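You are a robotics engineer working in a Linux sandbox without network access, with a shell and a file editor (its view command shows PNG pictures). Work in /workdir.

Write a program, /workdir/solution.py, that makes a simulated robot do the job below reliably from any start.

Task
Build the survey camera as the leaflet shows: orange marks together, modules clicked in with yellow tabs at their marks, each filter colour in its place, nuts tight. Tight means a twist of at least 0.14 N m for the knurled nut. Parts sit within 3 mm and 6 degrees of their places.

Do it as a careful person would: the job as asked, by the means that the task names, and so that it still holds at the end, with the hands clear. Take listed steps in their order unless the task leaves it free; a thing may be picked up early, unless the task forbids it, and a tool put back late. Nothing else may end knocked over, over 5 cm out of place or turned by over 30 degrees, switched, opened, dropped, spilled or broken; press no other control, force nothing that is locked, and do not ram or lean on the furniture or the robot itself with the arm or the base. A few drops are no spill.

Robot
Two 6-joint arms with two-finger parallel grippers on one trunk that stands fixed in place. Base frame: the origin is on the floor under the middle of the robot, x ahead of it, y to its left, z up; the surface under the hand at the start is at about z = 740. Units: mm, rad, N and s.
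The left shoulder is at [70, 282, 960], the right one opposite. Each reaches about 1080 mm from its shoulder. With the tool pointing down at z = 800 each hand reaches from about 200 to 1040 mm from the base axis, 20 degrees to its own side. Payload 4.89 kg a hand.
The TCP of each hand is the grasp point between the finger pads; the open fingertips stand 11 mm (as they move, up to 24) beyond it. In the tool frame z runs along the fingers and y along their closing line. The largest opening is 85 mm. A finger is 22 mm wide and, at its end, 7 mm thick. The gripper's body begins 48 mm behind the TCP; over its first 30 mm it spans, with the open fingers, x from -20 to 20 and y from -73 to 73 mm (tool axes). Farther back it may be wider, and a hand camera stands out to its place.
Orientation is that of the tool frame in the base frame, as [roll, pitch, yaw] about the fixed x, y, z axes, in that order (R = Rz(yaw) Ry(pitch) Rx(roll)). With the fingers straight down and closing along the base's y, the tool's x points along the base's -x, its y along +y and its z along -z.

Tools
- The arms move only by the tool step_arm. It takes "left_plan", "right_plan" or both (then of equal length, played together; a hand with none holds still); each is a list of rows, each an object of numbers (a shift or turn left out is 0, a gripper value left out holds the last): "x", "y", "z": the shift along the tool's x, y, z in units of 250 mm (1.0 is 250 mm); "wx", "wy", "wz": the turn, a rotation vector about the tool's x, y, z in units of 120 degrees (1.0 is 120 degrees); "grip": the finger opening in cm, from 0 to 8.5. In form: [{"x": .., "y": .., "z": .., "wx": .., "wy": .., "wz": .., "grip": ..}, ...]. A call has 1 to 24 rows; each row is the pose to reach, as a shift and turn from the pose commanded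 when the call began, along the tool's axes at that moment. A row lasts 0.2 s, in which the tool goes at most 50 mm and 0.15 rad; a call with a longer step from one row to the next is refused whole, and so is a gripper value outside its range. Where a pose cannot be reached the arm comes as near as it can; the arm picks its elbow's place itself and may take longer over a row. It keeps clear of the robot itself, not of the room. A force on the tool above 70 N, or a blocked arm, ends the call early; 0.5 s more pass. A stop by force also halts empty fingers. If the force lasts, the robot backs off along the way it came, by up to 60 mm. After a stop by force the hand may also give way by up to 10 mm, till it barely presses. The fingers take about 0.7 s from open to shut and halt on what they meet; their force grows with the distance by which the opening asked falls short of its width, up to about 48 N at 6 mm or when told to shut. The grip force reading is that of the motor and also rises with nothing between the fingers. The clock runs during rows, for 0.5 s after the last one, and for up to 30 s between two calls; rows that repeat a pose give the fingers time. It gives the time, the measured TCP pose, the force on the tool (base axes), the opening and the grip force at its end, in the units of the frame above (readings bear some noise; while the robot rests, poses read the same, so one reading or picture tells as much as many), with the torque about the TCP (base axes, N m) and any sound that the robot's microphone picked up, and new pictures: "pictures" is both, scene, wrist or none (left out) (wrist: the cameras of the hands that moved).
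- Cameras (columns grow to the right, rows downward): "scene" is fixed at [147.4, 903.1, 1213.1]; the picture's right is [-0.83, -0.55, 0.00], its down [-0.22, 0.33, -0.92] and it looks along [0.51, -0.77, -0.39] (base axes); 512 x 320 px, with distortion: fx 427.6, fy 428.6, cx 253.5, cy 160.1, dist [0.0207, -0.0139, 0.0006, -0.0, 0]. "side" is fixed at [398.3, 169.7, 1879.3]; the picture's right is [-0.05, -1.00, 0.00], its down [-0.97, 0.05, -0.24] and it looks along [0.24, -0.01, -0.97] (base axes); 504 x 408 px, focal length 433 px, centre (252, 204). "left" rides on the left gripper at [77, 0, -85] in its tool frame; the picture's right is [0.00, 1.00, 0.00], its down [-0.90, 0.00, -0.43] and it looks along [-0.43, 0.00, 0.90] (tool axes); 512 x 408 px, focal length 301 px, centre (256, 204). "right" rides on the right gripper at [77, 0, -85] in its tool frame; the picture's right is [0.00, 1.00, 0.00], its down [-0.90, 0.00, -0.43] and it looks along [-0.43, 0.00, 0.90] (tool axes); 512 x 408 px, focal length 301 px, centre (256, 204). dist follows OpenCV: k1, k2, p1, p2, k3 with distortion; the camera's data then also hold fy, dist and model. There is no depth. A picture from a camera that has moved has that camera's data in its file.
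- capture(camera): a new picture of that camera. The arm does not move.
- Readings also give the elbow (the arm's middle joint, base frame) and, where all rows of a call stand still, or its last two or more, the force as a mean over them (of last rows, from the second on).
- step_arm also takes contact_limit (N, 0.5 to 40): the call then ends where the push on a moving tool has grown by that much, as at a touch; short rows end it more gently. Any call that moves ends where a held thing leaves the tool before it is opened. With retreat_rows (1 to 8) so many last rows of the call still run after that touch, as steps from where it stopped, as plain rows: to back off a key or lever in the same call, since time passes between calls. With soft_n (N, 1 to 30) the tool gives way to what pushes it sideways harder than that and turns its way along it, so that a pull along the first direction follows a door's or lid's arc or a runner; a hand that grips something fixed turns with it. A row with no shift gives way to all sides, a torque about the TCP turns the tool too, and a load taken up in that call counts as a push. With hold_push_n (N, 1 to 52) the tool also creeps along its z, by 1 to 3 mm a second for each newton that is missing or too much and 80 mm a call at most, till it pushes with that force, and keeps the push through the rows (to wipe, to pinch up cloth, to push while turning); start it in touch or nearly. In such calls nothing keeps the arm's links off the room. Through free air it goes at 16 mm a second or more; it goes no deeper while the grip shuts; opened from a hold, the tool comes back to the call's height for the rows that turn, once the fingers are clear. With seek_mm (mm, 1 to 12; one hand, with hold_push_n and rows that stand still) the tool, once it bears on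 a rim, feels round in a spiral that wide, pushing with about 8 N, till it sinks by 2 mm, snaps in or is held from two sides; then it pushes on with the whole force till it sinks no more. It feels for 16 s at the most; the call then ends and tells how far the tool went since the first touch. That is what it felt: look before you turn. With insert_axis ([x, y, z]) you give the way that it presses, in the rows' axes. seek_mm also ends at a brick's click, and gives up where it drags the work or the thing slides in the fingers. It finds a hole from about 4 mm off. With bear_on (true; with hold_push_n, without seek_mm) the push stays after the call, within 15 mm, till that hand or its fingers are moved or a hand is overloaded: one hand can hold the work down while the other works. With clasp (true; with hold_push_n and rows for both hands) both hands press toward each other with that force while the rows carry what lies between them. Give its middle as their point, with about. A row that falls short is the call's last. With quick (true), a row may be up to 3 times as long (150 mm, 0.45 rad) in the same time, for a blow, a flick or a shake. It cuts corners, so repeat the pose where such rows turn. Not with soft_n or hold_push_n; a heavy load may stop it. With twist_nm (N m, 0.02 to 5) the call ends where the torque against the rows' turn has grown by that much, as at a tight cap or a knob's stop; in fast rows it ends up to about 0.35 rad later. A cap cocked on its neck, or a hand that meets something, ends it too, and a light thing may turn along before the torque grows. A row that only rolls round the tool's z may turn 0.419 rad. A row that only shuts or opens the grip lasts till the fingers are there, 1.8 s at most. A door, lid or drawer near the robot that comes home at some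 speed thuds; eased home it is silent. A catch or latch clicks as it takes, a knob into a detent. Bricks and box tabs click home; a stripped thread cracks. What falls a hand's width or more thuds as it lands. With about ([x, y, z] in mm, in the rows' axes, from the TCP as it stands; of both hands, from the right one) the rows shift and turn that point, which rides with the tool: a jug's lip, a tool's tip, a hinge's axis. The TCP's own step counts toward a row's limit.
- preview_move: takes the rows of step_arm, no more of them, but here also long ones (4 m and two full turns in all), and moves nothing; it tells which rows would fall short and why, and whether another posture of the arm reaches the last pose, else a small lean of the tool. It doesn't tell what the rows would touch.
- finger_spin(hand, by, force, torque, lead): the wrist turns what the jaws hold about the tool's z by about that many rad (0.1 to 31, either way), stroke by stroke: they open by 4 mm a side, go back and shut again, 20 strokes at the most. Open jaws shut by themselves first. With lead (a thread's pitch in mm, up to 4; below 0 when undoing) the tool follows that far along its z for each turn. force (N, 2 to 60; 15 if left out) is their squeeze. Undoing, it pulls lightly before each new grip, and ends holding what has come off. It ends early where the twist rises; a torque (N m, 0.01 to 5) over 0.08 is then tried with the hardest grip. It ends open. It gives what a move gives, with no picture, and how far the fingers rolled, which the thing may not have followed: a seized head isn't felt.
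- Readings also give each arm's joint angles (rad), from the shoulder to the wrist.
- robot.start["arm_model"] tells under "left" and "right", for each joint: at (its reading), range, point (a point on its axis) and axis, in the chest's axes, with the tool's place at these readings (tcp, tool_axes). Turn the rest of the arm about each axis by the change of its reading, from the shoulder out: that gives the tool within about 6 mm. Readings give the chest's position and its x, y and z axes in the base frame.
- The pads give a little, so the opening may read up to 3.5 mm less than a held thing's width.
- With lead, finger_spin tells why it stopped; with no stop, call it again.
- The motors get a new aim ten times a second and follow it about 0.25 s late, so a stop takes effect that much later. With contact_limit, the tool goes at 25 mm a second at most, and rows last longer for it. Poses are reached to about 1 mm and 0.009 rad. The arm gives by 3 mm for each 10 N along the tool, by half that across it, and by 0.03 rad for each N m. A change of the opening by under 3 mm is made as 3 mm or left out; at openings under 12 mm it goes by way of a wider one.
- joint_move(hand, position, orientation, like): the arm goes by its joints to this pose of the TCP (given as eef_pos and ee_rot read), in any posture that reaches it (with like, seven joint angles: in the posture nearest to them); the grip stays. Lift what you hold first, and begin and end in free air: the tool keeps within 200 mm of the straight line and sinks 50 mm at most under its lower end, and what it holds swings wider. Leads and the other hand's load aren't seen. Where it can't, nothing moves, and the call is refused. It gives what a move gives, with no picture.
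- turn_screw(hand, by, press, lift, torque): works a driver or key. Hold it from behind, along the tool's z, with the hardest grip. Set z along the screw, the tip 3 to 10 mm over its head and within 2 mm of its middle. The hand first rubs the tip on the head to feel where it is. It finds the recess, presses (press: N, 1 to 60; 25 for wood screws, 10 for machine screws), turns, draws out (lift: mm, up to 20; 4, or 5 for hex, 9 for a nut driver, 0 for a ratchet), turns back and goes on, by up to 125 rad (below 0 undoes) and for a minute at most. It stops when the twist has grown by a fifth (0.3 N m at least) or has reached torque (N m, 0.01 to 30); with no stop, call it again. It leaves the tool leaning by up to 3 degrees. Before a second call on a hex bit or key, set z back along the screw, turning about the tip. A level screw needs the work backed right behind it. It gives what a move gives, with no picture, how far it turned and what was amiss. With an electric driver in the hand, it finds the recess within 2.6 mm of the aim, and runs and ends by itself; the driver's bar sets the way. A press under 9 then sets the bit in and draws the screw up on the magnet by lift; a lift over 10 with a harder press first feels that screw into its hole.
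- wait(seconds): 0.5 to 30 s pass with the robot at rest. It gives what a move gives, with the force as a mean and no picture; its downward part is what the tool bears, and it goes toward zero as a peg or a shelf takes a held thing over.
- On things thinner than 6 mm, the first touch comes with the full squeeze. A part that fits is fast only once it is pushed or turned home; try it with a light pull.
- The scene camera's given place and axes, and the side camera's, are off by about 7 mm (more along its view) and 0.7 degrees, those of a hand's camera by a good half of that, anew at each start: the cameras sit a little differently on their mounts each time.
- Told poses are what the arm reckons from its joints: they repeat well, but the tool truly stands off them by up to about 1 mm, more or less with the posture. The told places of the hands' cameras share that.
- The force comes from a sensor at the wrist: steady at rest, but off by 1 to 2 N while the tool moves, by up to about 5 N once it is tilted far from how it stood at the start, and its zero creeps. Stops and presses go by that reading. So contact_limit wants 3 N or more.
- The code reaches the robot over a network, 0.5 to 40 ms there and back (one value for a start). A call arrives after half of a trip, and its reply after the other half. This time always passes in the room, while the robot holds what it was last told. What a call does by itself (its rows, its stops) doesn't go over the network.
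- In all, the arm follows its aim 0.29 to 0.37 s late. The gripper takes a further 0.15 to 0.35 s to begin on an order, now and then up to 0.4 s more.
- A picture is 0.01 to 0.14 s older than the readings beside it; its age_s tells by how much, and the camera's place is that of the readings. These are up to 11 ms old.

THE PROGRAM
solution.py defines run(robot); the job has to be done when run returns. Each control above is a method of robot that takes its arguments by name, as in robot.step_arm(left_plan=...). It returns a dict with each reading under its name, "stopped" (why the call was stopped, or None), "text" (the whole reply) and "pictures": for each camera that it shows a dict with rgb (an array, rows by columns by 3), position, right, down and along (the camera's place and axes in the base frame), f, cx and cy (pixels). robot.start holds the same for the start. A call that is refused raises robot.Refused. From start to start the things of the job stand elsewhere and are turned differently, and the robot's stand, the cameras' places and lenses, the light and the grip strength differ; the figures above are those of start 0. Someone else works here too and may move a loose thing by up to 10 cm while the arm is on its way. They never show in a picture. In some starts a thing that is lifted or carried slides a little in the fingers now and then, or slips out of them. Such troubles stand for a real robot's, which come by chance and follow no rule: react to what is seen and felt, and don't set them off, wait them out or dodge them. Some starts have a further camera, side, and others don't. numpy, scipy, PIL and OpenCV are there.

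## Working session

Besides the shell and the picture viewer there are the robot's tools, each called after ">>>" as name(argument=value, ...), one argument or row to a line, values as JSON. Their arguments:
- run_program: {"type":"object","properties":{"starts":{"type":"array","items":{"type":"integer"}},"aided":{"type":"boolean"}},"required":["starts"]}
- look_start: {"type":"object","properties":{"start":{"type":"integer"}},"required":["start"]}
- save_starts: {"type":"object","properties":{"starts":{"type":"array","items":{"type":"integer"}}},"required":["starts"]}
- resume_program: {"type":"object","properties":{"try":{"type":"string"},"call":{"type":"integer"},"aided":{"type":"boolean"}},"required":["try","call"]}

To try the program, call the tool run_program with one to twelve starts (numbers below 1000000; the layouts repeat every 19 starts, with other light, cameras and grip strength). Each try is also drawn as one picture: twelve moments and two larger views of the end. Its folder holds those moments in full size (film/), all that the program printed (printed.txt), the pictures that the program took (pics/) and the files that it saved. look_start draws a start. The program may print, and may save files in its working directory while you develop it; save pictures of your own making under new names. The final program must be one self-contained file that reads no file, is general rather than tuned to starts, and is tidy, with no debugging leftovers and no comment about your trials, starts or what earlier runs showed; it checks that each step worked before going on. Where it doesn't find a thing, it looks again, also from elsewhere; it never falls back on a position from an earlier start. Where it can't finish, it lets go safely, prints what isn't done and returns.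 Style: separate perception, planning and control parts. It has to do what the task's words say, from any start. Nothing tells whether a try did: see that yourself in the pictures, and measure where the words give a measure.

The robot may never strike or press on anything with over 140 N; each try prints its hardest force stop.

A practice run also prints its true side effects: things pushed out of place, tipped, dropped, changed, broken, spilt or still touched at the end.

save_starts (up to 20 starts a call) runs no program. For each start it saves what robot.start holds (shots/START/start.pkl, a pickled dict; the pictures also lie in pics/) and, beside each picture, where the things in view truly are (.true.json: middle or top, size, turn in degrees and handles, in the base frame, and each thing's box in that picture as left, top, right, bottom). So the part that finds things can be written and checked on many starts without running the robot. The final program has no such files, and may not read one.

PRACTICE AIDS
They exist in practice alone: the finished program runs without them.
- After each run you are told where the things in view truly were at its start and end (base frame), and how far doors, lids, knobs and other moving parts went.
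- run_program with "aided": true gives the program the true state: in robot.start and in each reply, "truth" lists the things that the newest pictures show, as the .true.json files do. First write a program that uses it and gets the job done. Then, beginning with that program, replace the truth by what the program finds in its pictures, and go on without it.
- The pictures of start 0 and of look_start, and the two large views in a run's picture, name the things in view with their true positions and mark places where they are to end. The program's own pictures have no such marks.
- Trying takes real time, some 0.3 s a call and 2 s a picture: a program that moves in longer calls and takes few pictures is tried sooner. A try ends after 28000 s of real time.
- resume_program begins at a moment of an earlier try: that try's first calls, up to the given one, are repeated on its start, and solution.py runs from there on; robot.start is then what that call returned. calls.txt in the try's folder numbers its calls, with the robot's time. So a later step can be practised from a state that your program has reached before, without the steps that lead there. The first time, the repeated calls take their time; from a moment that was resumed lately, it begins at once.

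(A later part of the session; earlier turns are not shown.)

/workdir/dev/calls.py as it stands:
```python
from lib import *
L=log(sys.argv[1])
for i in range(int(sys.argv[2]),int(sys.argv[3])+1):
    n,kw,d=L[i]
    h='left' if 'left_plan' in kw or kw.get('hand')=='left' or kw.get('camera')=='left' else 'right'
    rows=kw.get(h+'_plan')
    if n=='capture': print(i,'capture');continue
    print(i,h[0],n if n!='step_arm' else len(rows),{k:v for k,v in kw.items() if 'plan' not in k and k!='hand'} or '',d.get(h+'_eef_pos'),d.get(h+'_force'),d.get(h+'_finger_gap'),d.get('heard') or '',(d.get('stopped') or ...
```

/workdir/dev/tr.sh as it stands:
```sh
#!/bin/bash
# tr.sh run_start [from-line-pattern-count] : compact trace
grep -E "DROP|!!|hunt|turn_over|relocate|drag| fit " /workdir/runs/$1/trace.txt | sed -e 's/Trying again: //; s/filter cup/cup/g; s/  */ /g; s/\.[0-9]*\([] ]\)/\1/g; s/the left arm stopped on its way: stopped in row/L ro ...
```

>>> run_program(
  starts=[55,56,57,58,59,60,61,62,63,64],
  aided=true,
)

```text
start 55: the program ran to its end; ended at 4296 s after 1726 calls; force stops 0; side effects: survey nut2 on the floor; picture: runs/020_start55/film.png
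truly, at the start (base frame, mm): camera chassis middle [801.0, -30.0, 763.0], turned -1.0 degrees; sensor board middle [910.0, 141.0, 755.0], turned 88.0 degrees; filter cup middle [938.0, -123.0, 752.0], turned 113.0 degrees; filter cup middle [631.0, -316.0, 752.0], turned 106.0 degrees; filter cup middle [831.0, -142.0, 752.0], turned 5.0 degrees; filter cup middle [607.0, -221.0, 752.0], turned -62.0 degrees; filter cup middle [698.0, -330.0, 760.0], turned -91.0 degrees; filter cup middle [768.0, -505.0, 752.0], turned -42.0 degrees; camera cover middle [871.0, -303.0, 766.0], turned -87.0 degrees; sensor module middle [788.0, 383.0, 750.0], turned -128.0 degrees; sensor module middle [794.0, 206.0, 758.0], turned 164.0 degrees; sensor module middle [783.0, 158.0, 758.0], turned 68.0 degrees; sensor module middle [764.0, 251.0, 758.0], turned 147.0 degrees; sensor module middle [603.0, 202.0, 750.0], turned 144.0 degrees; sensor module middle [583.0, 43.0, 750.0], turned 91.0 degrees; knurled nut middle [633.0, -93.0, 746.0], turned -104.0 degrees
truly, at the end (base frame, mm): camera chassis middle [783.0, -28.0, 763.0], turned -2.0 degrees; sensor board middle [783.0, -28.0, 755.0], turned -2.0 degrees; filter cup middle [737.0, -53.0, 766.0], turned 142.0 degrees; filter cup middle [739.0, -2.0, 766.0], turned 104.0 degrees; filter cup middle [783.0, -54.0, 766.0], turned -83.0 degrees; filter cup middle [785.0, -3.0, 766.0], turned -33.0 degrees; filter cup middle [829.0, -55.0, 766.0], turned -137.0 degrees; filter cup middle [830.0, -5.0, 766.0], turned 0.0 degrees; camera cover middle [782.0, -28.0, 771.0], turned -2.0 degrees; sensor module middle [736.0, -52.0, 760.0], turned -3.0 degrees; sensor module middle [738.0, -2.0, 760.0], turned -1.0 degrees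; sensor module middle [784.0, -3.0, 760.0], turned -2.0 degrees; sensor module middle [828.0, -55.0, 760.0], turned -1.0 degrees; sensor module middle [830.0, -5.0, 760.0], turned -3.0 degrees; knurled nut middle [710.0, -66.0, 783.0], turned -39.0 degrees; knurled nut middle [713.0, 16.0, 783.0], turned 174.0 degrees
DONE 17 of 18 [] 4295.6

start 56: the program ran to its end; ended at 1143 s after 564 calls; force stops 0; side effects: none; picture: runs/020_start56/film.png
truly, at the start (base frame, mm): camera chassis middle [861.0, 87.0, 763.0], turned 144.0 degrees; sensor board middle [880.0, 332.0, 755.0], turned -92.0 degrees; filter cup middle [613.0, -64.0, 752.0], turned 84.0 degrees; filter cup middle [611.0, -172.0, 752.0], turned 7.0 degrees; filter cup middle [722.0, 115.0, 752.0], turned -58.0 degrees; filter cup middle [727.0, -248.0, 760.0], turned 134.0 degrees; filter cup middle [680.0, 12.0, 752.0], turned 142.0 degrees; filter cup middle [842.0, -355.0, 752.0], turned -80.0 degrees; camera cover middle [856.0, -175.0, 766.0], turned -88.0 degrees; sensor module middle [737.0, 532.0, 750.0], turned -130.0 degrees; sensor module middle [795.0, 331.0, 758.0], turned 40.0 degrees; sensor module middle [795.0, 233.0, 758.0], turned 69.0 degrees; sensor module middle [685.0, 375.0, 758.0], turned 117.0 degrees; sensor module middle [600.0, 303.0, 750.0], turned -142.0 degrees; sensor module middle [704.0, 257.0, 758.0], turned -48.0 degrees; knurled nut middle [660.0, 148.0, 746.0], turned 169.0 degrees
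truly, at the end (base frame, mm): camera chassis middle [784.0, 58.0, 763.0], turned 143.0 degrees; sensor board middle [785.0, 59.0, 755.0], turned 143.0 degrees; filter cup middle [613.0, -64.0, 752.0], turned 84.0 degrees; filter cup middle [611.0, -172.0, 752.0], turned 7.0 degrees; filter cup middle [672.0, 107.0, 752.0], turned -73.0 degrees; filter cup middle [727.0, -248.0, 760.0], turned 134.0 degrees; filter cup middle [680.0, 12.0, 752.0], turned 142.0 degrees; filter cup middle [842.0, -355.0, 752.0], turned -80.0 degrees; camera cover middle [856.0, -175.0, 766.0], turned -88.0 degrees; sensor module middle [733.0, 67.0, 760.0], turned 143.0 degrees; sensor module middle [800.0, 78.0, 760.0], turned 143.0 degrees; sensor module middle [837.0, 50.0, 760.0], turned 141.0 degrees; sensor module middle [806.0, 11.0, 760.0], turned 143.0 degrees; sensor module middle [764.0, 106.0, 760.0], turned 142.0 degrees; sensor module middle [770.0, 39.0, 760.0], turned 144.0 degrees; knurled nut middle [660.0, 148.0, 746.0], turned 169.0 degrees
DONE 7 of 7 [] 1142.8

start 57: the program ran to its end; ended at 2254 s after 873 calls; force stops 0; side effects: none; picture: runs/020_start57/film.png
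truly, at the start (base frame, mm): camera chassis middle [784.0, 125.0, 763.0], turned 170.0 degrees; sensor board middle [816.0, 364.0, 755.0], turned 75.0 degrees; filter cup middle [572.0, 38.0, 752.0], turned -8.0 degrees; filter cup middle [775.0, -384.0, 752.0], turned 143.0 degrees; filter cup middle [563.0, -130.0, 752.0], turned 75.0 degrees; filter cup middle [803.0, -76.0, 760.0], turned 170.0 degrees; filter cup middle [558.0, 125.0, 752.0], turned -120.0 degrees; filter cup middle [891.0, 9.0, 752.0], turned -91.0 degrees; camera cover middle [770.0, -214.0, 766.0], turned -10.0 degrees; sensor module middle [666.0, 429.0, 758.0], turned 168.0 degrees; sensor module middle [703.0, 335.0, 758.0], turned -105.0 degrees; sensor module middle [703.0, 265.0, 758.0], turned -30.0 degrees; sensor module middle [695.0, 567.0, 750.0], turned 143.0 degrees; sensor module middle [550.0, 366.0, 750.0], turned 128.0 degrees; sensor module middle [609.0, 318.0, 758.0], turned 118.0 degrees; knurled nut middle [604.0, 179.0, 746.0], turned 145.0 degrees
truly, at the end (base frame, mm): camera chassis middle [764.0, 55.0, 763.0], turned 169.0 degrees; sensor board middle [764.0, 56.0, 755.0], turned 169.0 degrees; filter cup middle [813.0, 72.0, 766.0], turned 11.0 degrees; filter cup middle [803.0, 23.0, 766.0], turned 40.0 degrees; filter cup middle [769.0, 81.0, 766.0], turned 78.0 degrees; filter cup middle [759.0, 32.0, 766.0], turned 131.0 degrees; filter cup middle [724.0, 90.0, 766.0], turned -116.0 degrees; filter cup middle [714.0, 41.0, 766.0], turned -71.0 degrees; camera cover middle [763.0, 55.0, 771.0], turned 169.0 degrees; sensor module middle [814.0, 72.0, 760.0], turned 169.0 degrees; sensor module middle [804.0, 23.0, 760.0], turned 169.0 degrees;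 sensor module middle [714.0, 40.0, 760.0], turned 170.0 degrees; sensor module middle [759.0, 31.0, 760.0], turned 169.0 degrees; sensor module middle [769.0, 81.0, 760.0], turned 168.0 degrees; sensor module middle [723.0, 89.0, 760.0], turned 169.0 degrees; knurled nut middle [702.0, 110.0, 783.0], turned -133.0 degrees
DONE 18 of 18 [] 2253.5

start 58: the program ran to its end; ended at 2659 s after 1039 calls; force stops 0; side effects: none; picture: runs/020_start58/film.png
truly, at the start (base frame, mm): camera chassis middle [715.0, -116.0, 763.0], turned 80.0 degrees; sensor board middle [763.0, 135.0, 755.0], turned -94.0 degrees; filter cup middle [512.0, -334.0, 752.0], turned -11.0 degrees; filter cup middle [818.0, -123.0, 752.0], turned -74.0 degrees; filter cup middle [639.0, -460.0, 760.0], turned 43.0 degrees; filter cup middle [641.0, -580.0, 752.0], turned -121.0 degrees; filter cup middle [794.0, -537.0, 752.0], turned -158.0 degrees; filter cup middle [623.0, -355.0, 760.0], turned -10.0 degrees; camera cover middle [756.0, -375.0, 766.0], turned -88.0 degrees; sensor module middle [621.0, 306.0, 750.0], turned 76.0 degrees; sensor module middle [653.0, 135.0, 758.0], turned -105.0 degrees; sensor module middle [746.0, 39.0, 758.0], turned -104.0 degrees; sensor module middle [578.0, 185.0, 758.0], turned 23.0 degrees; sensor module middle [607.0, 136.0, 758.0], turned -113.0 degrees; sensor module middle [589.0, 34.0, 758.0], turned -179.0 degrees; knurled nut middle [599.0, -42.0, 746.0], turned -35.0 degrees
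truly, at the end (base frame, mm): camera chassis middle [712.0, -114.0, 763.0], turned 78.0 degrees; sensor board middle [713.0, -114.0, 755.0], turned 78.0 degrees; filter cup middle [729.0, -164.0, 766.0], turned -100.0 degrees; filter cup middle [680.0, -153.0, 766.0], turned -54.0 degrees; filter cup middle [737.0, -120.0, 766.0], turned 146.0 degrees; filter cup middle [690.0, -108.0, 766.0], turned -58.0 degrees; filter cup middle [748.0, -74.0, 766.0], turned -80.0 degrees; filter cup middle [699.0, -64.0, 766.0], turned -68.0 degrees; camera cover middle [713.0, -115.0, 771.0], turned 78.0 degrees; sensor module middle [698.0, -64.0, 760.0], turned 77.0 degrees; sensor module middle [737.0, -119.0, 760.0], turned 77.0 degrees; sensor module middle [679.0, -154.0, 760.0], turned 78.0 degrees; sensor module middle [688.0, -109.0, 760.0], turned 77.0 degrees; sensor module middle [728.0, -164.0, 760.0], turned 78.0 degrees; knurled nut middle [767.0, -53.0, 783.0], turned -129.0 degrees; knurled nut middle [658.0, -175.0, 783.0], turned -133.0 degrees
DONE 18 of 18 [] 2659.4

start 59: the program ran to its end; ended at 2199 s after 827 calls; force stops 0; side effects: none; picture: runs/020_start59/film.png
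truly, at the start (base frame, mm): camera chassis middle [917.0, -22.0, 763.0], turned 88.0 degrees; sensor board middle [916.0, 228.0, 755.0], turned -93.0 degrees; filter cup middle [730.0, -17.0, 752.0], turned -59.0 degrees; filter cup middle [815.0, -332.0, 760.0], turned -68.0 degrees; filter cup middle [776.0, -431.0, 752.0], turned -34.0 degrees; filter cup middle [814.0, -260.0, 760.0], turned 71.0 degrees; filter cup middle [822.0, -15.0, 752.0], turned -97.0 degrees; filter cup middle [665.0, -254.0, 752.0], turned 50.0 degrees; camera cover middle [906.0, -275.0, 766.0], turned -88.0 degrees; sensor module middle [830.0, 316.0, 758.0], turned -25.0 degrees; sensor module middle [838.0, 232.0, 758.0], turned 19.0 degrees; sensor module middle [870.0, 131.0, 758.0], turned -14.0 degrees; sensor module middle [662.0, 266.0, 750.0], turned 69.0 degrees; sensor module middle [672.0, 179.0, 750.0], turned 81.0 degrees; sensor module middle [782.0, 151.0, 758.0], turned 31.0 degrees; knurled nut middle [645.0, 94.0, 746.0], turned -117.0 degrees
truly, at the end (base frame, mm): camera chassis middle [826.0, -34.0, 763.0], turned 86.0 degrees; sensor board middle [826.0, -34.0, 755.0], turned 86.0 degrees; filter cup middle [847.0, -82.0, 766.0], turned -126.0 degrees; filter cup middle [798.0, -78.0, 766.0], turned -29.0 degrees; filter cup middle [851.0, -36.0, 766.0], turned 67.0 degrees; filter cup middle [802.0, -32.0, 766.0], turned 112.0 degrees; filter cup middle [855.0, 9.0, 766.0], turned -27.0 degrees; filter cup middle [805.0, 13.0, 766.0], turned -4.0 degrees; camera cover middle [826.0, -35.0, 771.0], turned 86.0 degrees; sensor module middle [804.0, 13.0, 760.0], turned 86.0 degrees; sensor module middle [801.0, -32.0, 760.0], turned 85.0 degrees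; sensor module middle [847.0, -82.0, 760.0], turned 85.0 degrees; sensor module middle [851.0, -36.0, 760.0], turned 86.0 degrees; sensor module middle [854.0, 10.0, 760.0], turned 85.0 degrees; sensor module middle [797.0, -78.0, 760.0], turned 86.0 degrees; knurled nut middle [780.0, -102.0, 783.0], turned -46.0 degrees
DONE 18 of 18 [] 2198.7

start 60: the program ran to its end; ended at 1278 s after 626 calls; force stops 0; side effects: none; picture: runs/020_start60/film.png
truly, at the start (base frame, mm): camera chassis middle [818.0, 17.0, 763.0], turned -90.0 degrees; sensor board middle [841.0, 326.0, 755.0], turned -165.0 degrees; filter cup middle [609.0, -376.0, 752.0], turned -122.0 degrees; filter cup middle [787.0, -395.0, 752.0], turned 138.0 degrees; filter cup middle [731.0, -241.0, 760.0], turned 74.0 degrees; filter cup middle [921.0, -8.0, 752.0], turned 130.0 degrees; filter cup middle [599.0, -110.0, 752.0], turned -139.0 degrees; filter cup middle [620.0, -34.0, 752.0], turned 31.0 degrees; camera cover middle [856.0, -225.0, 766.0], turned -88.0 degrees; sensor module middle [736.0, 332.0, 758.0], turned -117.0 degrees; sensor module middle [743.0, 236.0, 758.0], turned 170.0 degrees; sensor module middle [733.0, 104.0, 750.0], turned -95.0 degrees; sensor module middle [667.0, 357.0, 758.0], turned 8.0 degrees; sensor module middle [660.0, 316.0, 758.0], turned -91.0 degrees; sensor module middle [617.0, 183.0, 750.0], turned -44.0 degrees; knurled nut middle [716.0, -6.0, 746.0], turned -81.0 degrees
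truly, at the end (base frame, mm): camera chassis middle [818.0, 19.0, 763.0], turned -91.0 degrees; sensor board middle [818.0, 18.0, 755.0], turned -91.0 degrees; filter cup middle [793.0, 64.0, 766.0], turned -129.0 degrees; filter cup middle [842.0, 64.0, 766.0], turned -137.0 degrees; filter cup middle [793.0, 18.0, 766.0], turned 119.0 degrees; filter cup middle [843.0, 18.0, 766.0], turned -151.0 degrees; filter cup middle [791.0, -28.0, 766.0], turned -97.0 degrees; filter cup middle [842.0, -27.0, 766.0], turned -43.0 degrees; camera cover middle [856.0, -225.0, 766.0], turned -88.0 degrees; sensor module middle [842.0, -28.0, 760.0], turned -91.0 degrees; sensor module middle [793.0, 65.0, 760.0], turned -90.0 degrees; sensor module middle [843.0, 18.0, 760.0], turned -90.0 degrees; sensor module middle [793.0, 19.0, 760.0], turned -90.0 degrees; sensor module middle [843.0, 64.0, 760.0], turned -90.0 degrees; sensor module middle [792.0, -27.0, 760.0], turned -87.0 degrees; knurled nut middle [715.0, -7.0, 746.0], turned -81.0 degrees
DONE 13 of 13 [] 1277.6

start 61: the program ran to its end; ended at 4066 s after 1615 calls; force stops 0; side effects: survey nut0 on the floor; picture: runs/020_start61/film.png
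truly, at the start (base frame, mm): camera chassis middle [932.0, 6.0, 763.0], turned 28.0 degrees; sensor board middle [929.0, 274.0, 755.0], turned -105.0 degrees; filter cup middle [760.0, -139.0, 760.0], turned -80.0 degrees; filter cup middle [665.0, -124.0, 752.0], turned 151.0 degrees; filter cup middle [660.0, -237.0, 752.0], turned -71.0 degrees; filter cup middle [662.0, -373.0, 752.0], turned -43.0 degrees; filter cup middle [841.0, -164.0, 760.0], turned -33.0 degrees; filter cup middle [703.0, -53.0, 752.0], turned 179.0 degrees; camera cover middle [933.0, -243.0, 766.0], turned -92.0 degrees; sensor module middle [857.0, 411.0, 758.0], turned -156.0 degrees; sensor module middle [847.0, 331.0, 758.0], turned -150.0 degrees; sensor module middle [816.0, 250.0, 758.0], turned -38.0 degrees; sensor module middle [665.0, 437.0, 750.0], turned 135.0 degrees; sensor module middle [697.0, 373.0, 750.0], turned -32.0 degrees; sensor module middle [728.0, 253.0, 758.0], turned 147.0 degrees; knurled nut middle [901.0, 131.0, 746.0], turned 105.0 degrees
truly, at the end (base frame, mm): camera chassis middle [754.0, -4.0, 763.0], turned 14.0 degrees; sensor board middle [754.0, -5.0, 755.0], turned 14.0 degrees; filter cup middle [717.0, -41.0, 766.0], turned -109.0 degrees; filter cup middle [704.0, 7.0, 766.0], turned 152.0 degrees; filter cup middle [762.0, -28.0, 766.0], turned -106.0 degrees; filter cup middle [749.0, 19.0, 766.0], turned -10.0 degrees; filter cup middle [806.0, -18.0, 766.0], turned -77.0 degrees; filter cup middle [794.0, 30.0, 766.0], turned 149.0 degrees; camera cover middle [755.0, -5.0, 771.0], turned 14.0 degrees; sensor module middle [716.0, -40.0, 760.0], turned 15.0 degrees; sensor module middle [748.0, 20.0, 760.0], turned 14.0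 degrees; sensor module middle [793.0, 31.0, 760.0], turned 15.0 degrees; sensor module middle [805.0, -17.0, 760.0], turned 15.0 degrees; sensor module middle [761.0, -29.0, 760.0], turned 14.0 degrees; knurled nut middle [170.0, -28.0, 6.0], turned -56.0 degrees; knurled nut middle [675.0, 18.0, 783.0], turned -6.0 degrees
DONE 17 of 18 [] 4065.8

start 62: the program ran to its end; ended at 3206 s after 1279 calls; force stops 0; side effects: none; picture: runs/020_start62/film.png
truly, at the start (base frame, mm): camera chassis middle [896.0, -81.0, 763.0], turned -168.0 degrees; sensor board middle [913.0, 135.0, 755.0], turned -94.0 degrees; filter cup middle [673.0, -288.0, 752.0], turned -134.0 degrees; filter cup middle [757.0, -265.0, 760.0], turned 111.0 degrees; filter cup middle [666.0, -215.0, 752.0], turned -44.0 degrees; filter cup middle [855.0, -591.0, 752.0], turned 54.0 degrees; filter cup middle [802.0, -533.0, 752.0], turned -83.0 degrees; filter cup middle [833.0, -392.0, 760.0], turned -128.0 degrees; camera cover middle [938.0, -353.0, 766.0], turned -86.0 degrees; sensor module middle [836.0, 222.0, 758.0], turned -69.0 degrees; sensor module middle [827.0, 162.0, 758.0], turned 16.0 degrees; sensor module middle [800.0, 40.0, 758.0], turned -51.0 degrees; sensor module middle [815.0, 331.0, 750.0], turned -173.0 degrees; sensor module middle [750.0, 195.0, 758.0], turned -21.0 degrees; sensor module middle [647.0, 36.0, 750.0], turned 104.0 degrees; knurled nut middle [721.0, -71.0, 746.0], turned -113.0 degrees
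truly, at the end (base frame, mm): camera chassis middle [788.0, -59.0, 763.0], turned 177.0 degrees; sensor board middle [788.0, -60.0, 755.0], turned 177.0 degrees; filter cup middle [835.0, -37.0, 766.0], turned -106.0 degrees; filter cup middle [834.0, -86.0, 766.0], turned -27.0 degrees; filter cup middle [790.0, -35.0, 766.0], turned -47.0 degrees; filter cup middle [787.0, -85.0, 766.0], turned 81.0 degrees; filter cup middle [744.0, -32.0, 766.0], turned -117.0 degrees; filter cup middle [741.0, -82.0, 766.0], turned -86.0 degrees; camera cover middle [788.0, -59.0, 771.0], turned 177.0 degrees; sensor module middle [787.0, -85.0, 760.0], turned 177.0 degrees; sensor module middle [835.0, -37.0, 760.0], turned 177.0 degrees; sensor module middle [790.0, -35.0, 760.0], turned 178.0 degrees; sensor module middle [744.0, -32.0, 760.0], turned 177.0 degrees; sensor module middle [741.0, -82.0, 760.0], turned 177.0 degrees; sensor module middle [833.0, -87.0, 760.0], turned 177.0 degrees; knurled nut middle [790.0, 5.0, 748.0], turned 78.0 degrees
DONE 17 of 18 [] 3206.3

start 63: the program ran to its end; ended at 1258 s after 657 calls; force stops 0; side effects: none; picture: runs/020_start63/film.png
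truly, at the start (base frame, mm): camera chassis middle [811.0, 8.0, 763.0], turned 175.0 degrees; sensor board middle [813.0, 246.0, 755.0], turned -180.0 degrees; filter cup middle [552.0, -274.0, 752.0], turned -45.0 degrees; filter cup middle [637.0, -302.0, 760.0], turned 79.0 degrees; filter cup middle [665.0, -130.0, 760.0], turned -146.0 degrees; filter cup middle [751.0, -447.0, 752.0], turned 132.0 degrees; filter cup middle [568.0, -30.0, 752.0], turned -50.0 degrees; filter cup middle [641.0, -52.0, 752.0], turned -62.0 degrees; camera cover middle [806.0, -225.0, 766.0], turned -88.0 degrees; sensor module middle [708.0, 386.0, 758.0], turned -38.0 degrees; sensor module middle [699.0, 299.0, 758.0], turned -106.0 degrees; sensor module middle [705.0, 199.0, 758.0], turned -119.0 degrees; sensor module middle [618.0, 385.0, 758.0], turned -114.0 degrees; sensor module middle [604.0, 265.0, 758.0], turned -97.0 degrees; sensor module middle [739.0, 127.0, 750.0], turned 114.0 degrees; knurled nut middle [633.0, 140.0, 746.0], turned -85.0 degrees
truly, at the end (base frame, mm): camera chassis middle [782.0, 6.0, 763.0], turned 177.0 degrees; sensor board middle [783.0, 6.0, 755.0], turned 176.0 degrees; filter cup middle [830.0, 29.0, 766.0], turned 95.0 degrees; filter cup middle [826.0, -22.0, 766.0], turned 133.0 degrees; filter cup middle [783.0, 31.0, 766.0], turned -74.0 degrees; filter cup middle [780.0, -20.0, 766.0], turned -149.0 degrees; filter cup middle [738.0, 34.0, 766.0], turned -137.0 degrees; filter cup middle [735.0, -16.0, 766.0], turned -50.0 degrees; camera cover middle [806.0, -225.0, 766.0], turned -88.0 degrees; sensor module middle [781.0, -19.0, 760.0], turned 176.0 degrees; sensor module middle [735.0, -16.0, 760.0], turned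 177.0 degrees; sensor module middle [738.0, 34.0, 760.0], turned 177.0 degrees; sensor module middle [827.0, -22.0, 760.0], turned 177.0 degrees; sensor module middle [784.0, 31.0, 760.0], turned 175.0 degrees; sensor module middle [830.0, 28.0, 760.0], turned 175.0 degrees; knurled nut middle [633.0, 140.0, 746.0], turned -85.0 degrees
DONE 13 of 13 [] 1258.4

start 64: the program ran to its end; ended at 1728 s after 848 calls; force stops 0; side effects: none; picture: runs/020_start64/film.png
truly, at the start (base frame, mm): camera chassis middle [877.0, -41.0, 763.0], turned 180.0 degrees; sensor board middle [883.0, 274.0, 755.0], turned -94.0 degrees; filter cup middle [580.0, -205.0, 752.0], turned 64.0 degrees; filter cup middle [810.0, -443.0, 752.0], turned 19.0 degrees; filter cup middle [763.0, -367.0, 760.0], turned -169.0 degrees; filter cup middle [686.0, -443.0, 752.0], turned 40.0 degrees; filter cup middle [720.0, 2.0, 752.0], turned 55.0 degrees; filter cup middle [702.0, -296.0, 760.0], turned 98.0 degrees; camera cover middle [856.0, -275.0, 766.0], turned -88.0 degrees; sensor module middle [803.0, 369.0, 758.0], turned 39.0 degrees; sensor module middle [804.0, 321.0, 758.0], turned -79.0 degrees; sensor module middle [806.0, 204.0, 758.0], turned -60.0 degrees; sensor module middle [751.0, 366.0, 758.0], turned -35.0 degrees; sensor module middle [714.0, 268.0, 758.0], turned -174.0 degrees; sensor module middle [797.0, 98.0, 750.0], turned 129.0 degrees; knurled nut middle [665.0, 29.0, 746.0], turned 131.0 degrees
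truly, at the end (base frame, mm): camera chassis middle [770.0, -38.0, 763.0], turned 168.0 degrees; sensor board middle [770.0, -39.0, 755.0], turned 168.0 degrees; filter cup middle [821.0, -23.0, 766.0], turned 65.0 degrees; filter cup middle [811.0, -73.0, 766.0], turned -35.0 degrees; filter cup middle [775.0, -15.0, 766.0], turned -142.0 degrees; filter cup middle [765.0, -64.0, 766.0], turned 73.0 degrees; filter cup middle [730.0, -6.0, 766.0], turned 166.0 degrees; filter cup middle [720.0, -53.0, 766.0], turned 154.0 degrees; camera cover middle [856.0, -275.0, 766.0], turned -88.0 degrees; sensor module middle [775.0, -14.0, 760.0], turned 167.0 degrees; sensor module middle [765.0, -63.0, 760.0], turned 169.0 degrees; sensor module middle [820.0, -24.0, 760.0], turned 169.0 degrees; sensor module middle [730.0, -5.0, 760.0], turned 168.0 degrees; knurled nut middle [665.0, 29.0, 746.0], turned 131.0 degrees; knurled nut middle [655.0, -36.0, 746.0], turned 46.0 degrees; knurled nut middle [645.0, 94.0, 746.0], turned -122.0 degrees
DONE 13 of 13 [] 1727.9
```

```bash
cd /workdir/dev; for s in 55 61 62; do echo == $s; ./tr.sh 020_start$s | awk '/DROP nut/{f=1} f' | head -34; done; grep -h "take_stock ->" ../runs/020_*/trace.txt | grep -o "[0-9]*\]$" | sort -n | tail -1
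```

```text
== 55
#1010 DROP nut assembly [791 -45] tilt 0
!! the nut slipped from the fingers.
#1031-1040 hunt nut -> [ 784 -72 790 -171 174] s0 stray True
#1042 t2476 turn_over R nut [784 -72 778 15 ] -> [ 540 -60 1179 -65] cost 5 tilt 0 w17 slants 0 180 gaps 30 30 THEN L nut [ 540 -60 1167 24] -> [ 742 -130 740 -30 ] cost 
!! the right arm stopped on its way to the other hand.
!! the nut slipped from the fingers.
#1069-1097 hunt nut -> None
#1101 t2614 fit R nut [675 9 740 0 ] -> nut at (-71, 41) cost 27 tilt 0 w17 slants 0 0 gaps 30 30.2
!! no nut can be brought to its place.
#1150-1179 hunt nut -> None
!! no nut can be brought to its place.
#1199-1227 hunt nut -> None
!! no nut can be brought to its place.
#1253-1281 hunt nut -> None
!! no nut can be brought to its place.
#1301-1329 hunt nut -> None
!! no nut can be brought to its place.
#1355-1382 hunt nut -> None
!! no nut can be brought to its place.
#1404-1432 hunt nut -> None
!! no nut can be brought to its place.
#1452-1481 hunt nut -> None
!! no nut can be brought to its place.
#1501-1530 hunt nut -> None
!! no nut can be brought to its place.
#1550-1577 hunt nut -> None
!! no nut can be brought to its place.
#1597-1624 hunt nut -> None
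!! no nut can be brought to its place.
#1644-1673 hunt nut -> None
!! no nut can be brought to its place.
#1693-1721 hunt nut -> None
== 61
#701 DROP nut assembly [825 -17] tilt 0
!! the nut slipped from the fingers.
#722-732 hunt nut -> [830 -16 785 -68 88] s0 stray True
#734 t1461 relocate R nut [830 -16 785 -68] -> [742 94 751 -82] cost 377 tilt 88 w15 slants 0 45 gaps 28 28.0
#764-774 hunt nut -> [746 89 749 53 92] s0 stray True
#776 t1559 relocate L nut [746 89 749 28] -> [742 122 747 30 ] cost 359 tilt 90 w17 slants 7 45 gaps 30 30.2
#805-814 hunt nut -> [736 118 748 -56 87] s0 stray True
#816 t1656 relocate R nut [736 118 748 76] -> [756 94 744 135 ] cost 294 tilt 70 w17 slants 17 45 gaps 30 30.2
#847-857 hunt nut -> [756 94 741 0 0 ] s1 stray False
#859 t1759 fit L nut [756 94 741 -15 ] -> nut at (-71, -41) cost 18 tilt 0 w17 slants 0 0 gaps 30 30.2
#893 t1966 fit L nut [901 131 741 -15 ] -> nut at (71, 41) cost 19 tilt 0 w17 slants 0 0 gaps 30 30.2
#902 DROP nut assembly [689 -67] tilt 0
!! the nut slipped from the fingers.
#923-951 hunt nut -> None
#953 t2111 fit L nut [700 66 741 -45 ] -> nut at (71, 41) cost 21 tilt 0 w17 slants 0 0 gaps 30 30.2
#993 t2341 relocate L nut [798 80 741 -75 ] -> [756 94 741 -15] cost 36 tilt 6 w17 slants 6 6 gaps 30 30.2
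#1006 t2376 fit L nut [756 94 741 -45] -> nut at (-71, 41) cost 26 tilt 0 w17 slants 0 0 gaps 30 30.2
!! no nut can be brought to its place.
#1055-1083 hunt nut -> None
!! no nut can be brought to its place.
#1103-1133 hunt nut -> None
!! no nut can be brought to its place.
#1153-1181 hunt nut -> None
!! no nut can be brought to its place.
#1201-1231 hunt nut -> None
!! no nut can be brought to its place.
#1251-1278 hunt nut -> None
!! no nut can be brought to its place.
#1298-1326 hunt nut -> None
!! no nut can be brought to its place.
#1346-1373 hunt nut -> None
!! no nut can be brought to its place.
#1393-1421 hunt nut -> None
!! no nut can be brought to its place.
== 62
#470 DROP nut way [ 711 -109] tilt 0.0
!! the nut slipped from the fingers.
#491-500 hunt nut -> [ 637 -160 751 -175 179] s0 stray True
#502 t912 turn_over R nut [ 637 -160 740 15 ] -> [ 540 -60 1179 -65] cost 0 tilt 0 w17 slants 0 180 gaps 30 30 THEN L nut [ 540 -60 1167 24] -> [ 672 -186 740 -30 ] cost 
#533 t989 fit R nut [754 66 748 30 ] -> nut at (-71, -41) cost 27 tilt 0 w17 slants 0 0 gaps 30 30.2
#573 t1191 fit L nut [ 672 -186 740 -30 ] -> nut at (71, 41) cost 19 tilt 0 w17 slants 0 0 gaps 30 30.2
#582 DROP nut assembly [774 -18] tilt 0
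!! the nut slipped from the fingers.
#603-633 hunt nut -> None
#635 t1349 fit L nut [ 698 -135 740 -90 ] -> nut at (71, 41) cost 23 tilt 0 w17 slants 0 0 gaps 30 30.2
#689 t1566 fit R nut [ 755 -151 740 75 ] -> nut at (-71, 41) cost 28 tilt 0 w17 slants 0 0 gaps 30 30.2
!! no nut can be brought to its place.
#742-761 hunt nut -> [784 4 745 16 55] s0 stray True
!! no nut can be brought to its place.
#781-809 hunt nut -> None
!! no nut can be brought to its place.
#829-857 hunt nut -> None
!! no nut can be brought to its place.
#877-904 hunt nut -> None
!! no nut can be brought to its place.
#924-953 hunt nut -> None
!! no nut can be brought to its place.
#973-1003 hunt nut -> None
!! no nut can be brought to its place.
#1023-1033 hunt nut -> [793 0 748 66 83] s0 stray True
!! no nut can be brought to its place.
#1053-1081 hunt nut -> None
!! no nut can be brought to its place.
#1101-1131 hunt nut -> None
!! no nut can be brought to its place.
#1151-1178 hunt nut -> None
!! no nut can be brought to its place.
#1198-1227 hunt nut -> None
!! no nut can be brought to its place.
452]
```

```bash
cd /workdir/dev; python calls.py 20_55 1042 1052; echo; python calls.py 20_62 502 533 | cut -c1-150; for s in 56 57 58 59 60 63 64; do echo == $s; ./tr.sh 020_start$s | grep -v " fit " | grep -v "slipped from" | sed -e 's/ gaps.*//; s/stray //' | cut -c1-110; done
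```

```text
1042 capture
1043 r 4  [783.9, -72.0, 870.1] [0.1, 0.1, -0.9] 30.5   {'x': -29.0, 'y': -42.0, 'z': 39.7, 'wz': -15.0, 'grip': 30.2}
1044 r 2  [784.0, -72.0, 870.0] [0.2, 0.0, -0.8] 30.5   {}
1045 r 2  [785.1, -72.3, 869.9] [0.0, -0.3, -1.1] 30.5   {}
1046 r 14 {'contact_limit': 6.0} [785.1, -72.6, 807.9] [0.6, -0.1, -0.5] 30.5   {'z': 62.0}
1047 r 1  [785.2, -72.8, 809.5] [-0.2, -0.2, 3.4] 16.0   {'grip': 0.0}
1048 r 6  [784.8, -72.6, 869.6] [1.0, -0.6, -1.1] 15.7   {'z': -62.0}
1049 r 16  [538.4, -59.5, 1149.9] [0.7, 0.1, -1.2] 15.7   {'x': 234.3, 'y': 76.0, 'z': -280.3, 'wz': 80.8}
1050 r 24  [450.9, -99.1, 1150.0] [1.2, 1.3, -0.8] 0.0 thud, thud, thud right hand): the held thing left the tool; the commanded  {'y': -181.3, 'wx': 115.0}
1051 r 8  [540.0, -60.5, 1150.4] [0.3, -0.3, -0.6] 0.0 thud, thud, thud, thud  {'x': -1.2, 'y': 85.5, 'z': -46.4, 'wx': -28.5, 'wy': 0.4}
1052 r 13  [449.8, -479.6, 999.4] [0.8, -0.4, -0.7] 0.0   {'x': -346.8, 'y': -253.4, 'z': 150.0, 'wz': -65.9}

502 capture
503 r 6  [637.5, -161.0, 832.0] [-0.2, -0.2, 0.3] 30.4   {'x': 126.3, 'y': -97.3, 'z': 77.3, 'wz': -15.0, 'grip': 30.2}
504 r 2  [636.4, -160.1, 831.1] [0.5, -1.0, 0.4] 30.4   {}
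505 r 2  [637.5, -160.9, 831.9] [0.3, 0.3, 0.7] 30.4   {}
506 r 2  [637.8, -160.1, 831.8] [-0.3, 0.3, 0.6] 30.4   {}
507 r 14 {'contact_limit': 6.0} [637.0, -159.6, 769.9] [-0.6, -0.9, 1.3] 30.4   {'z': 62.0}
508 r 1  [637.0, -159.5, 770.0] [-0.6, 0.2, 1.5] 16.8   {'grip': 0.0}
509 r 6  [637.2, -160.0, 831.1] [-0.6, 0.1, 0.2] 16.8   {'z': -62.0}
510 r 15  [540.1, -61.0, 1150.3] [-0.5, -0.2, -0.2] 16.0   {'x': 69.5, 'y': 121.9, 'z': -318.3, 'wz': 81.0}
511 r 24  [375.4, -134.8, 1151.1] [-3.8, -2.3, 0.7] 16.0   {'y': -181.3, 'wx': 115.0}
512 r 13  [540.9, -60.4, 1149.9] [-3.3, -4.0, 1.3] 16.0   {'y': -76.6, 'z': -164.3, 'wx': 65.0}
513 r 2  [539.6, -60.7, 1149.9] [-3.5, -3.5, 1.3] 16.0   {}
514 r 2  [540.0, -59.9, 1150.9] [-3.1, -3.6, 1.8] 16.0   {}
515 r 2  [539.9, -59.4, 1150.0] [-2.7, -4.3, 1.3] 16.0   {}
516 r 2  [539.9, -59.4, 1149.9] [-3.2, -3.4, 1.0] 16.0   {}
517 l 23  [540.9, -59.5, 1261.0] [0.1, 0.4, 1.0] 29.9   {'x': -90.0, 'y': -540.0, 'z': -262.0, 'wz': -24.1, 'grip': 30.2}
518 l 2  [540.8, -60.4, 1261.7] [-0.1, 0.7, 0.8] 29.9   {}
519 l 2  [539.9, -59.6, 1261.8] [0.3, 0.6, 0.2] 29.9   {}
520 l 14 {'contact_limit': 6.0} [539.6, -59.6, 1200.3] [0.1, -0.6, 0.9] 29.9   {'z': 62.0}
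521 l 1  [539.6, -59.6, 1200.3] [0.1, 0.8, 0.7] 16.0   {'grip': 0.0}
522 r 1  [539.9, -59.8, 1149.7] [-3.4, -3.3, 2.2] 29.9   {'grip': 30.2}
523 l 24  [449.3, 480.7, 1174.9] [-0.1, -0.8, 0.3] 16.0   {'x': -137.1, 'y': 530.0, 'z': 25.1, 'wz': 23.9}
524 l 4  [449.8, 480.4, 1000.3] [0.5, 0.0, 0.4] 16.0   {'z': 174.7}
525 r 24  [368.4, -137.1, 1150.5] [-4.0, -1.6, 1.4] 29.9   {'x': -1.0, 'y': 187.7, 'z': 0.8, 'wx': -109.9}
526 r 14  [540.2, -60.4, 1149.9] [-1.3, -0.1, 0.0] 29.9   {'y': 64.3, 'z': -176.6, 'wx': -70.0}
527 r 13  [450.9, -480.6, 1000.8] [-0.6, 1.1, 1.0] 29.9   {'x': -346.8, 'y': -253.4, 'z': 150.0, 'wz': -65.9}
528 l 24  [634.3, -70.4, 862.7] [0.1, 0.6, 0.5] 16.0   {'x': -183.5, 'y': -551.1, 'z': 136.6, 'wz': 24.8}
529 l 6  [672.7, -184.7, 833.9] [0.0, 0.6, 0.0] 16.0   {'x': -82.9, 'y': -88.1, 'z': 28.5, 'wz': 5.2}
530 l 12 {'contact_limit': 6.0} [672.8, -184.4, 779.1] [0.4, 0.6, 0.9] 16.0   {'z': 54.9}
531 l 8 {'contact_limit': 4.0} [673.0, -184.6, 772.0] [-0.1, 0.8, 1.0] 16.0  left hand): the force on the tool changed by as much as w {'z': 12.1}
532 l 1  [673.0, -184.6, 772.0] [0.0, 0.5, 0.4] 29.9   {'grip': 30.2}
533 l 6  [672.6, -184.4, 833.9] [0.4, -0.1, 0.7] 29.9   {'z': -62.0}
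== 56
#41 t71 relocate L yellow cup [721 116 740 -15 ] -> [672 108 740 -30 ] cost 1 tilt 0 w31 slants 0 0
#52 t95 drag L chassis [861 88 740 143] -> [781 58 740 143] cost 3 tilt 0 w3 slants 0 0
#72 DROP board assembly [799 102] tilt 0
#93-102 hunt board -> [798 102 752 -92 3] s0 True
#102 t196 relocate R board [798 102 752 -92] -> [ 728 -144 748 -105 ] cost 16 tilt 0 w8 slants 3 0
!! the module lies otherwise than planned.
#166 DROP module way [744 193] tilt 0.0
#187-196 hunt module -> [761 182 753 -23 89] s0 True
#198 t389 relocate L module [761 182 753 -23] -> [ 630 66 746 -105] cost 271 tilt 60 w25 slants 30 45
#226-235 hunt module -> [ 632 65 740 -105 0 ] s0 False
#262 DROP module way [776 137] tilt 0.0
#283-292 hunt module -> [805 183 740 84 0 ] s0 False
#345 DROP module seat [828 45] tilt 0
#366-375 hunt module -> [824 48 756 123 3] s0 True
#377 t754 relocate L module [824 48 756 123] -> [ 756 -102 748 60 ] cost 10 tilt 0 w14 slants 3 0
#406-416 hunt module -> [ 754 -102 748 74 0 ] s0 False
#468 DROP module assembly [755 16] tilt 0
#489-499 hunt module -> [719 -27 756 121 122] s0 True
#501 t1008 relocate R module [719 -27 756 121 ] -> [ 714 -102 757 -165 ] cost 397 tilt 80 w25 slants 43 34
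#530-539 hunt module -> [ 710 -103 748 174 0 ] s0 False
== 57
#41 t72 drag L chassis [784 124 740 170] -> [764 44 740 170] cost 1 tilt 0 w3 slants 0 0
#60 DROP board assembly [737 95] tilt 0
#81-90 hunt board -> [ 739 93 769 -106 25] s0 True
#90 t172 relocate L board [ 739 93 769 -106] -> [826 150 740 0 ] cost 63 tilt 0 w8 slants 25 0
#194 DROP module seat [713 25] tilt 0
#215-224 hunt module -> [708 18 754 168 7] s0 True
#226 t443 relocate L module [708 18 754 168] -> [630 66 740 165 ] cost 25 tilt 0 w25 slants 8 0
#254-263 hunt module -> [630 67 740 166 0 ] s0 False
#395 DROP green cup assembly [704 94] tilt 0
#416-426 hunt green cup -> [ 699 64 775 -163 174] s0 True
#428 t843 relocate L green cup [ 699 64 775 -163] -> [ 616 66 764 -135] cost 796 tilt 158 w32 slants 17 45
#456-465 hunt green cup -> [588 75 763 17 177] s0 True
#467 t935 turn_over R green cup [588 75 740 30 ] -> [ 540 -60 1189 -65] cost 0 tilt 0 w31 slants 0 180
#686 DROP nut seat [833 4] tilt 0
#707-717 hunt nut -> [878 35 748 -42 92] s0 True
#719 t1671 relocate L nut [878 35 748 -42] -> [784 -88 757 -10] cost 391 tilt 92 w13 slants 0 45
#747-757 hunt nut -> [786 -84 754 -29 58] s0 True
#759 t1761 relocate R nut [ 786 -84 754 -136] -> [756 -88 748 -45 ] cost 120 tilt 42 w17 slants 17 42
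#787-796 hunt nut -> [746 -82 748 0 0 ] s1 False
== 58
#39-49 hunt red cup -> [ 640 -578 740 8 0] s0 True
#63 DROP board seat [ 696 -121] tilt 0
#84-94 hunt board -> [ 700 -118 763 -100 14] s0 True
#94 t210 relocate R board [ 700 -118 763 -100] -> [ 742 150 748 -105 ] cost 35 tilt 0 w8 slants 15 0
#122-131 hunt red cup -> [ 640 -578 740 0 0 ] s0 False
!! the fingers did not close on the module.
!! the module lies otherwise than planned.
#185-195 hunt red cup -> [ 640 -578 740 0 0 ] s0 False
#195-205 hunt module -> [674 206 748 21 0 ] s0 False
#261 DROP module rim [822 15] tilt 0.0
#283-293 hunt module -> [823 13 757 89 0] s0 True
#295 t656 relocate L module [823 13 757 89 ] -> [784 80 748 75 ] cost 3 tilt 0 w14 slants 1 0
#325-334 hunt module -> [ 783 79 748 -106 0 ] s0 False
#488 DROP blue cup seat [ 723 -165] tilt 0
#509-518 hunt blue cup -> [ 699 -181 773 7 155] s0 True
#520 t1068 relocate R blue cup [ 699 -181 773 7] -> [ 602 -186 757 -90] cost 657 tilt 138 w32 slants 17 45
#547-556 hunt red cup -> [ 640 -578 740 0 0 ] s0 False
#556-565 hunt blue cup -> [ 601 -185 756 93 90] s0 True
#567 t1194 relocate R blue cup [ 601 -185 756 93] -> [ 574 -172 744 15 ] cost 239 tilt 60 w31 slants 31 45
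#594-603 hunt blue cup -> [ 572 -171 740 0 0 ] s0 False
#718-727 hunt cover -> [ 721 -157 766 -129 14] s0 True
#727 t1491 relocate R cover [ 721 -157 766 -129] -> [714 108 748 180 ] cost 32 tilt 0 w14 slants 14 0
#858 DROP nut assembly [682 -48] tilt 0
#879-889 hunt nut -> [653 -83 740 0 0 ] s0 False
#921 t2265 relocate L nut [653 -83 740 -15 ] -> [ 616 -102 740 -30 ] cost 69 tilt 6 w17 slants 6 6
!! the nut lies otherwise than planned.
!! the nut is not where it was.
#955-965 hunt nut -> [653 -83 740 0 3 ] s0 True
#967 t2359 relocate L nut [653 -83 740 -14] -> [616 -88 740 -30 ] cost 96 tilt 12 w17 slants 12 12
#995-1005 hunt nut -> [616 -87 740 0 0 ] s1 False
== 59
#41 t72 relocate R nut [824 -89 740 15 ] -> [714 -88 740 15 ] cost 0 tilt 0 w17 slants 0 0
#54 t107 relocate R purple cup [821 -15 740 15 ] -> [700 52 740 30 ] cost 1 tilt 0 w31 slants 0 0
#65 t133 drag R chassis [918 -21 740 88] -> [818 -41 740 88] cost 7 tilt 0 w3 slants 0 0
#197 t361 drag R chassis [825 -42 740 87] -> [825 -32 740 87] cost 3 tilt 0 w3 slants 0 0
#209 t388 relocate L module [673 179 740 77] -> [742 150 748 60 ] cost 22 tilt 0 w25 slants 0 0
#369 DROP cover assembly [799 -56] tilt 0
#390-399 hunt cover -> [797 -47 761 94 21 ] s0 True
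#399 t721 relocate L cover [797 -47 761 94] -> [812 192 748 180 ] cost 43 tilt 0 w14 slants 22 0
#460 DROP nut seat [ 857 -116] tilt 0
#481-490 hunt nut -> [ 855 -114 777 0 2] s0 True
#492 t924 relocate R nut [ 855 -114 777 75] -> [728 -32 740 15 ] cost 35 tilt 0 w17 slants 2 0
#521-530 hunt nut -> [726 -30 740 0 0 ] s1 False
#573 DROP nut assembly [804 -14] tilt 0
#594-603 hunt nut -> [804 -12 777 4 1] s0 True
#605 t1297 relocate L nut [804 -12 777 -25] -> [728 -18 740 -30 ] cost 35 tilt 0 w17 slants 2 0
#637-647 hunt nut -> [729 -16 740 0 0 ] s1 False
#718 DROP nut assembly [770 -87] tilt 0
#739-749 hunt nut -> [770 -86 777 -2 2] s0 True
#751 t1884 relocate L nut [770 -86 777 -47] -> [728 -88 740 -30 ] cost 28 tilt 0 w17 slants 2 0
#779-789 hunt nut -> [728 -87 740 0 0 ] s1 False
== 60
#168 t265 relocate L module [617 184 740 -42] -> [686 220 748 -45 ] cost 17 tilt 0 w25 slants 0 0
!! the fingers did not close on the module.
!! the module lies otherwise than planned.
#222 DROP purple cup rim [ 941 -249] tilt -0.7
#243-252 hunt red cup -> [921 -7 740 0 0 ] s0 False
#252-261 hunt purple cup -> [ 981 -240 740 0 0 ] s0 False
#292 DROP blue cup seat [784 59] tilt 0
#313-322 hunt red cup -> [921 -7 740 0 0 ] s0 False
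#322-332 hunt blue cup -> [744 17 765 -35 179] s0 True
#334 t638 turn_over L blue cup [744 17 740 -15 ] -> [ 540 60 1189 65] cost 6 tilt 0 w31 slants 0 180
#408 DROP green cup way [ 823 -105] tilt 0.0
#429-438 hunt green cup -> [ 825 -104 756 49 1] s0 True
#438-447 hunt red cup -> [921 -7 740 0 0 ] s0 False
#449 t899 relocate R green cup [ 825 -104 756 4 ] -> [ 728 -158 748 15 ] cost 3 tilt 0 w31 slants 1 0
#476-485 hunt green cup -> [ 728 -158 748 0 0 ] s0 False
#538 DROP red cup seat [860 7] tilt 0
#559-568 hunt red cup -> [915 -1 756 -80 89] s0 True
#570 t1156 relocate L red cup [915 -1 756 -80] -> [714 108 747 75 ] cost 260 tilt 70 w31 slants 20 45
#599-608 hunt red cup -> [713 109 740 0 0 ] s0 False
== 63
#41 t71 drag L chassis [810 6 740 175] -> [780 6 740 175] cost 2 tilt 0 w3 slants 0 0
!! the fingers did not close on the module.
#229 DROP purple cup seat [742 31] tilt 0
#250-259 hunt purple cup -> [765 92 740 0 0 ] s0 False
#291 DROP blue cup way [800 -4] tilt 0.0
#312-322 hunt blue cup -> [ 816 -0 778 -153 148] s0 True
#324 t560 relocate L blue cup [ 816 -0 778 -153] -> [ 700 108 757 -172] cost 631 tilt 134 w35 slants 17 45
#352-361 hunt blue cup -> [695 143 764 107 178] s0 True
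#363 t655 turn_over R blue cup [695 143 740 75 ] -> [ 540 -60 1189 -65] cost 4 tilt 0 w31 slants 0 180
#441 DROP green cup seat [825 -5] tilt 0
#462-472 hunt green cup -> [824 -10 776 -9 93 ] s0 True
#474 t889 relocate L green cup [824 -10 776 93] -> [756 108 744 45 ] cost 255 tilt 60 w31 slants 34 45
#505-514 hunt green cup -> [755 108 740 0 0 ] s0 False
#562 DROP red cup way [ 771 -161] tilt -0.7
#583-592 hunt red cup -> [ 795 -170 772 8 0] s0 True
#594 t1132 relocate R red cup [ 795 -170 772 -36] -> [ 700 -172 748 15 ] cost 6 tilt 0 w31 slants 1 0
#623-632 hunt red cup -> [ 701 -171 748 0 0 ] s0 False
== 64
#39-49 hunt blue cup -> [ 580 -204 740 13 0] s0 True
#51 t113 relocate L purple cup [720 2 740 -30 ] -> [672 -88 740 -30 ] cost 1 tilt 0 w31 slants 0 0
!! the fingers did not close on the purple cup.
#66 t141 relocate L purple cup [719 1 740 -15 ] -> [672 -88 740 -30 ] cost 3 tilt 0 w31 slants 0 0
!! the purple cup lies otherwise than planned.
#70 t147 drag L chassis [878 -41 740 179] -> [768 -31 740 167] cost 3 tilt 0 w3 slants 0 0
!! the module at (-46, -25) did not go in.
#265 t479 relocate L blue cup [ 580 -204 740 -46] -> [630 -88 740 -30 ] cost 1 tilt 0 w31 slants 0 0
#303 DROP purple cup way [791 50] tilt 0.0
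#324-333 hunt purple cup -> [799 100 764 157 179] s0 True
#335 t618 turn_over L purple cup [798 100 740 -15 ] -> [ 540 60 1189 65] cost 0 tilt 0 w31 slants 0 180
#390-399 hunt white cup -> [ 699 -113 765 -83 132] s0 True
#399-408 hunt nut -> [731 -94 748 -48 94] s0 True
#410 t808 relocate L white cup [ 699 -113 765 31] -> [ 686 -200 764 60 ] cost 516 tilt 120 w31 slants 14 45
#442-452 hunt white cup -> [ 665 -245 772 19 179] s0 True
#452-461 hunt nut -> [726 -99 740 0 0 ] s1 False
#463 t956 turn_over R white cup [ 665 -245 748 0 ] -> [ 540 -60 1189 -65] cost 0 tilt 0 w31 slants 0 180
#521 DROP blue cup way [721 -57] tilt 0.0
#542-551 hunt blue cup -> [719 -53 754 5 0 ] s0 True
#553 t1149 relocate R blue cup [719 -53 754 35] -> [630 -88 740 15 ] cost 2 tilt 0 w31 slants 0 0
#580-589 hunt blue cup -> [630 -87 740 0 0 ] s0 False
#636 DROP green cup way [ 810 -340] tilt 0.0
#657-666 hunt green cup -> [ 811 -339 773 -18 0] s0 True
#668 t1370 relocate R green cup [ 811 -339 773 -3] -> [ 686 -200 748 15 ] cost 2 tilt 0 w31 slants 1 0
#698-707 hunt green cup -> [ 686 -199 748 0 0 ] s0 False
#757 DROP yellow cup assembly [732 13] tilt 0
#778-788 hunt yellow cup -> [653 68 756 14 89] s0 True
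#790 t1606 relocate L yellow cup [653 68 756 -9] -> [700 80 745 -15 ] cost 240 tilt 50 w31 slants 40 34
#818-827 hunt yellow cup -> [699 80 740 0 0 ] s1 False
```

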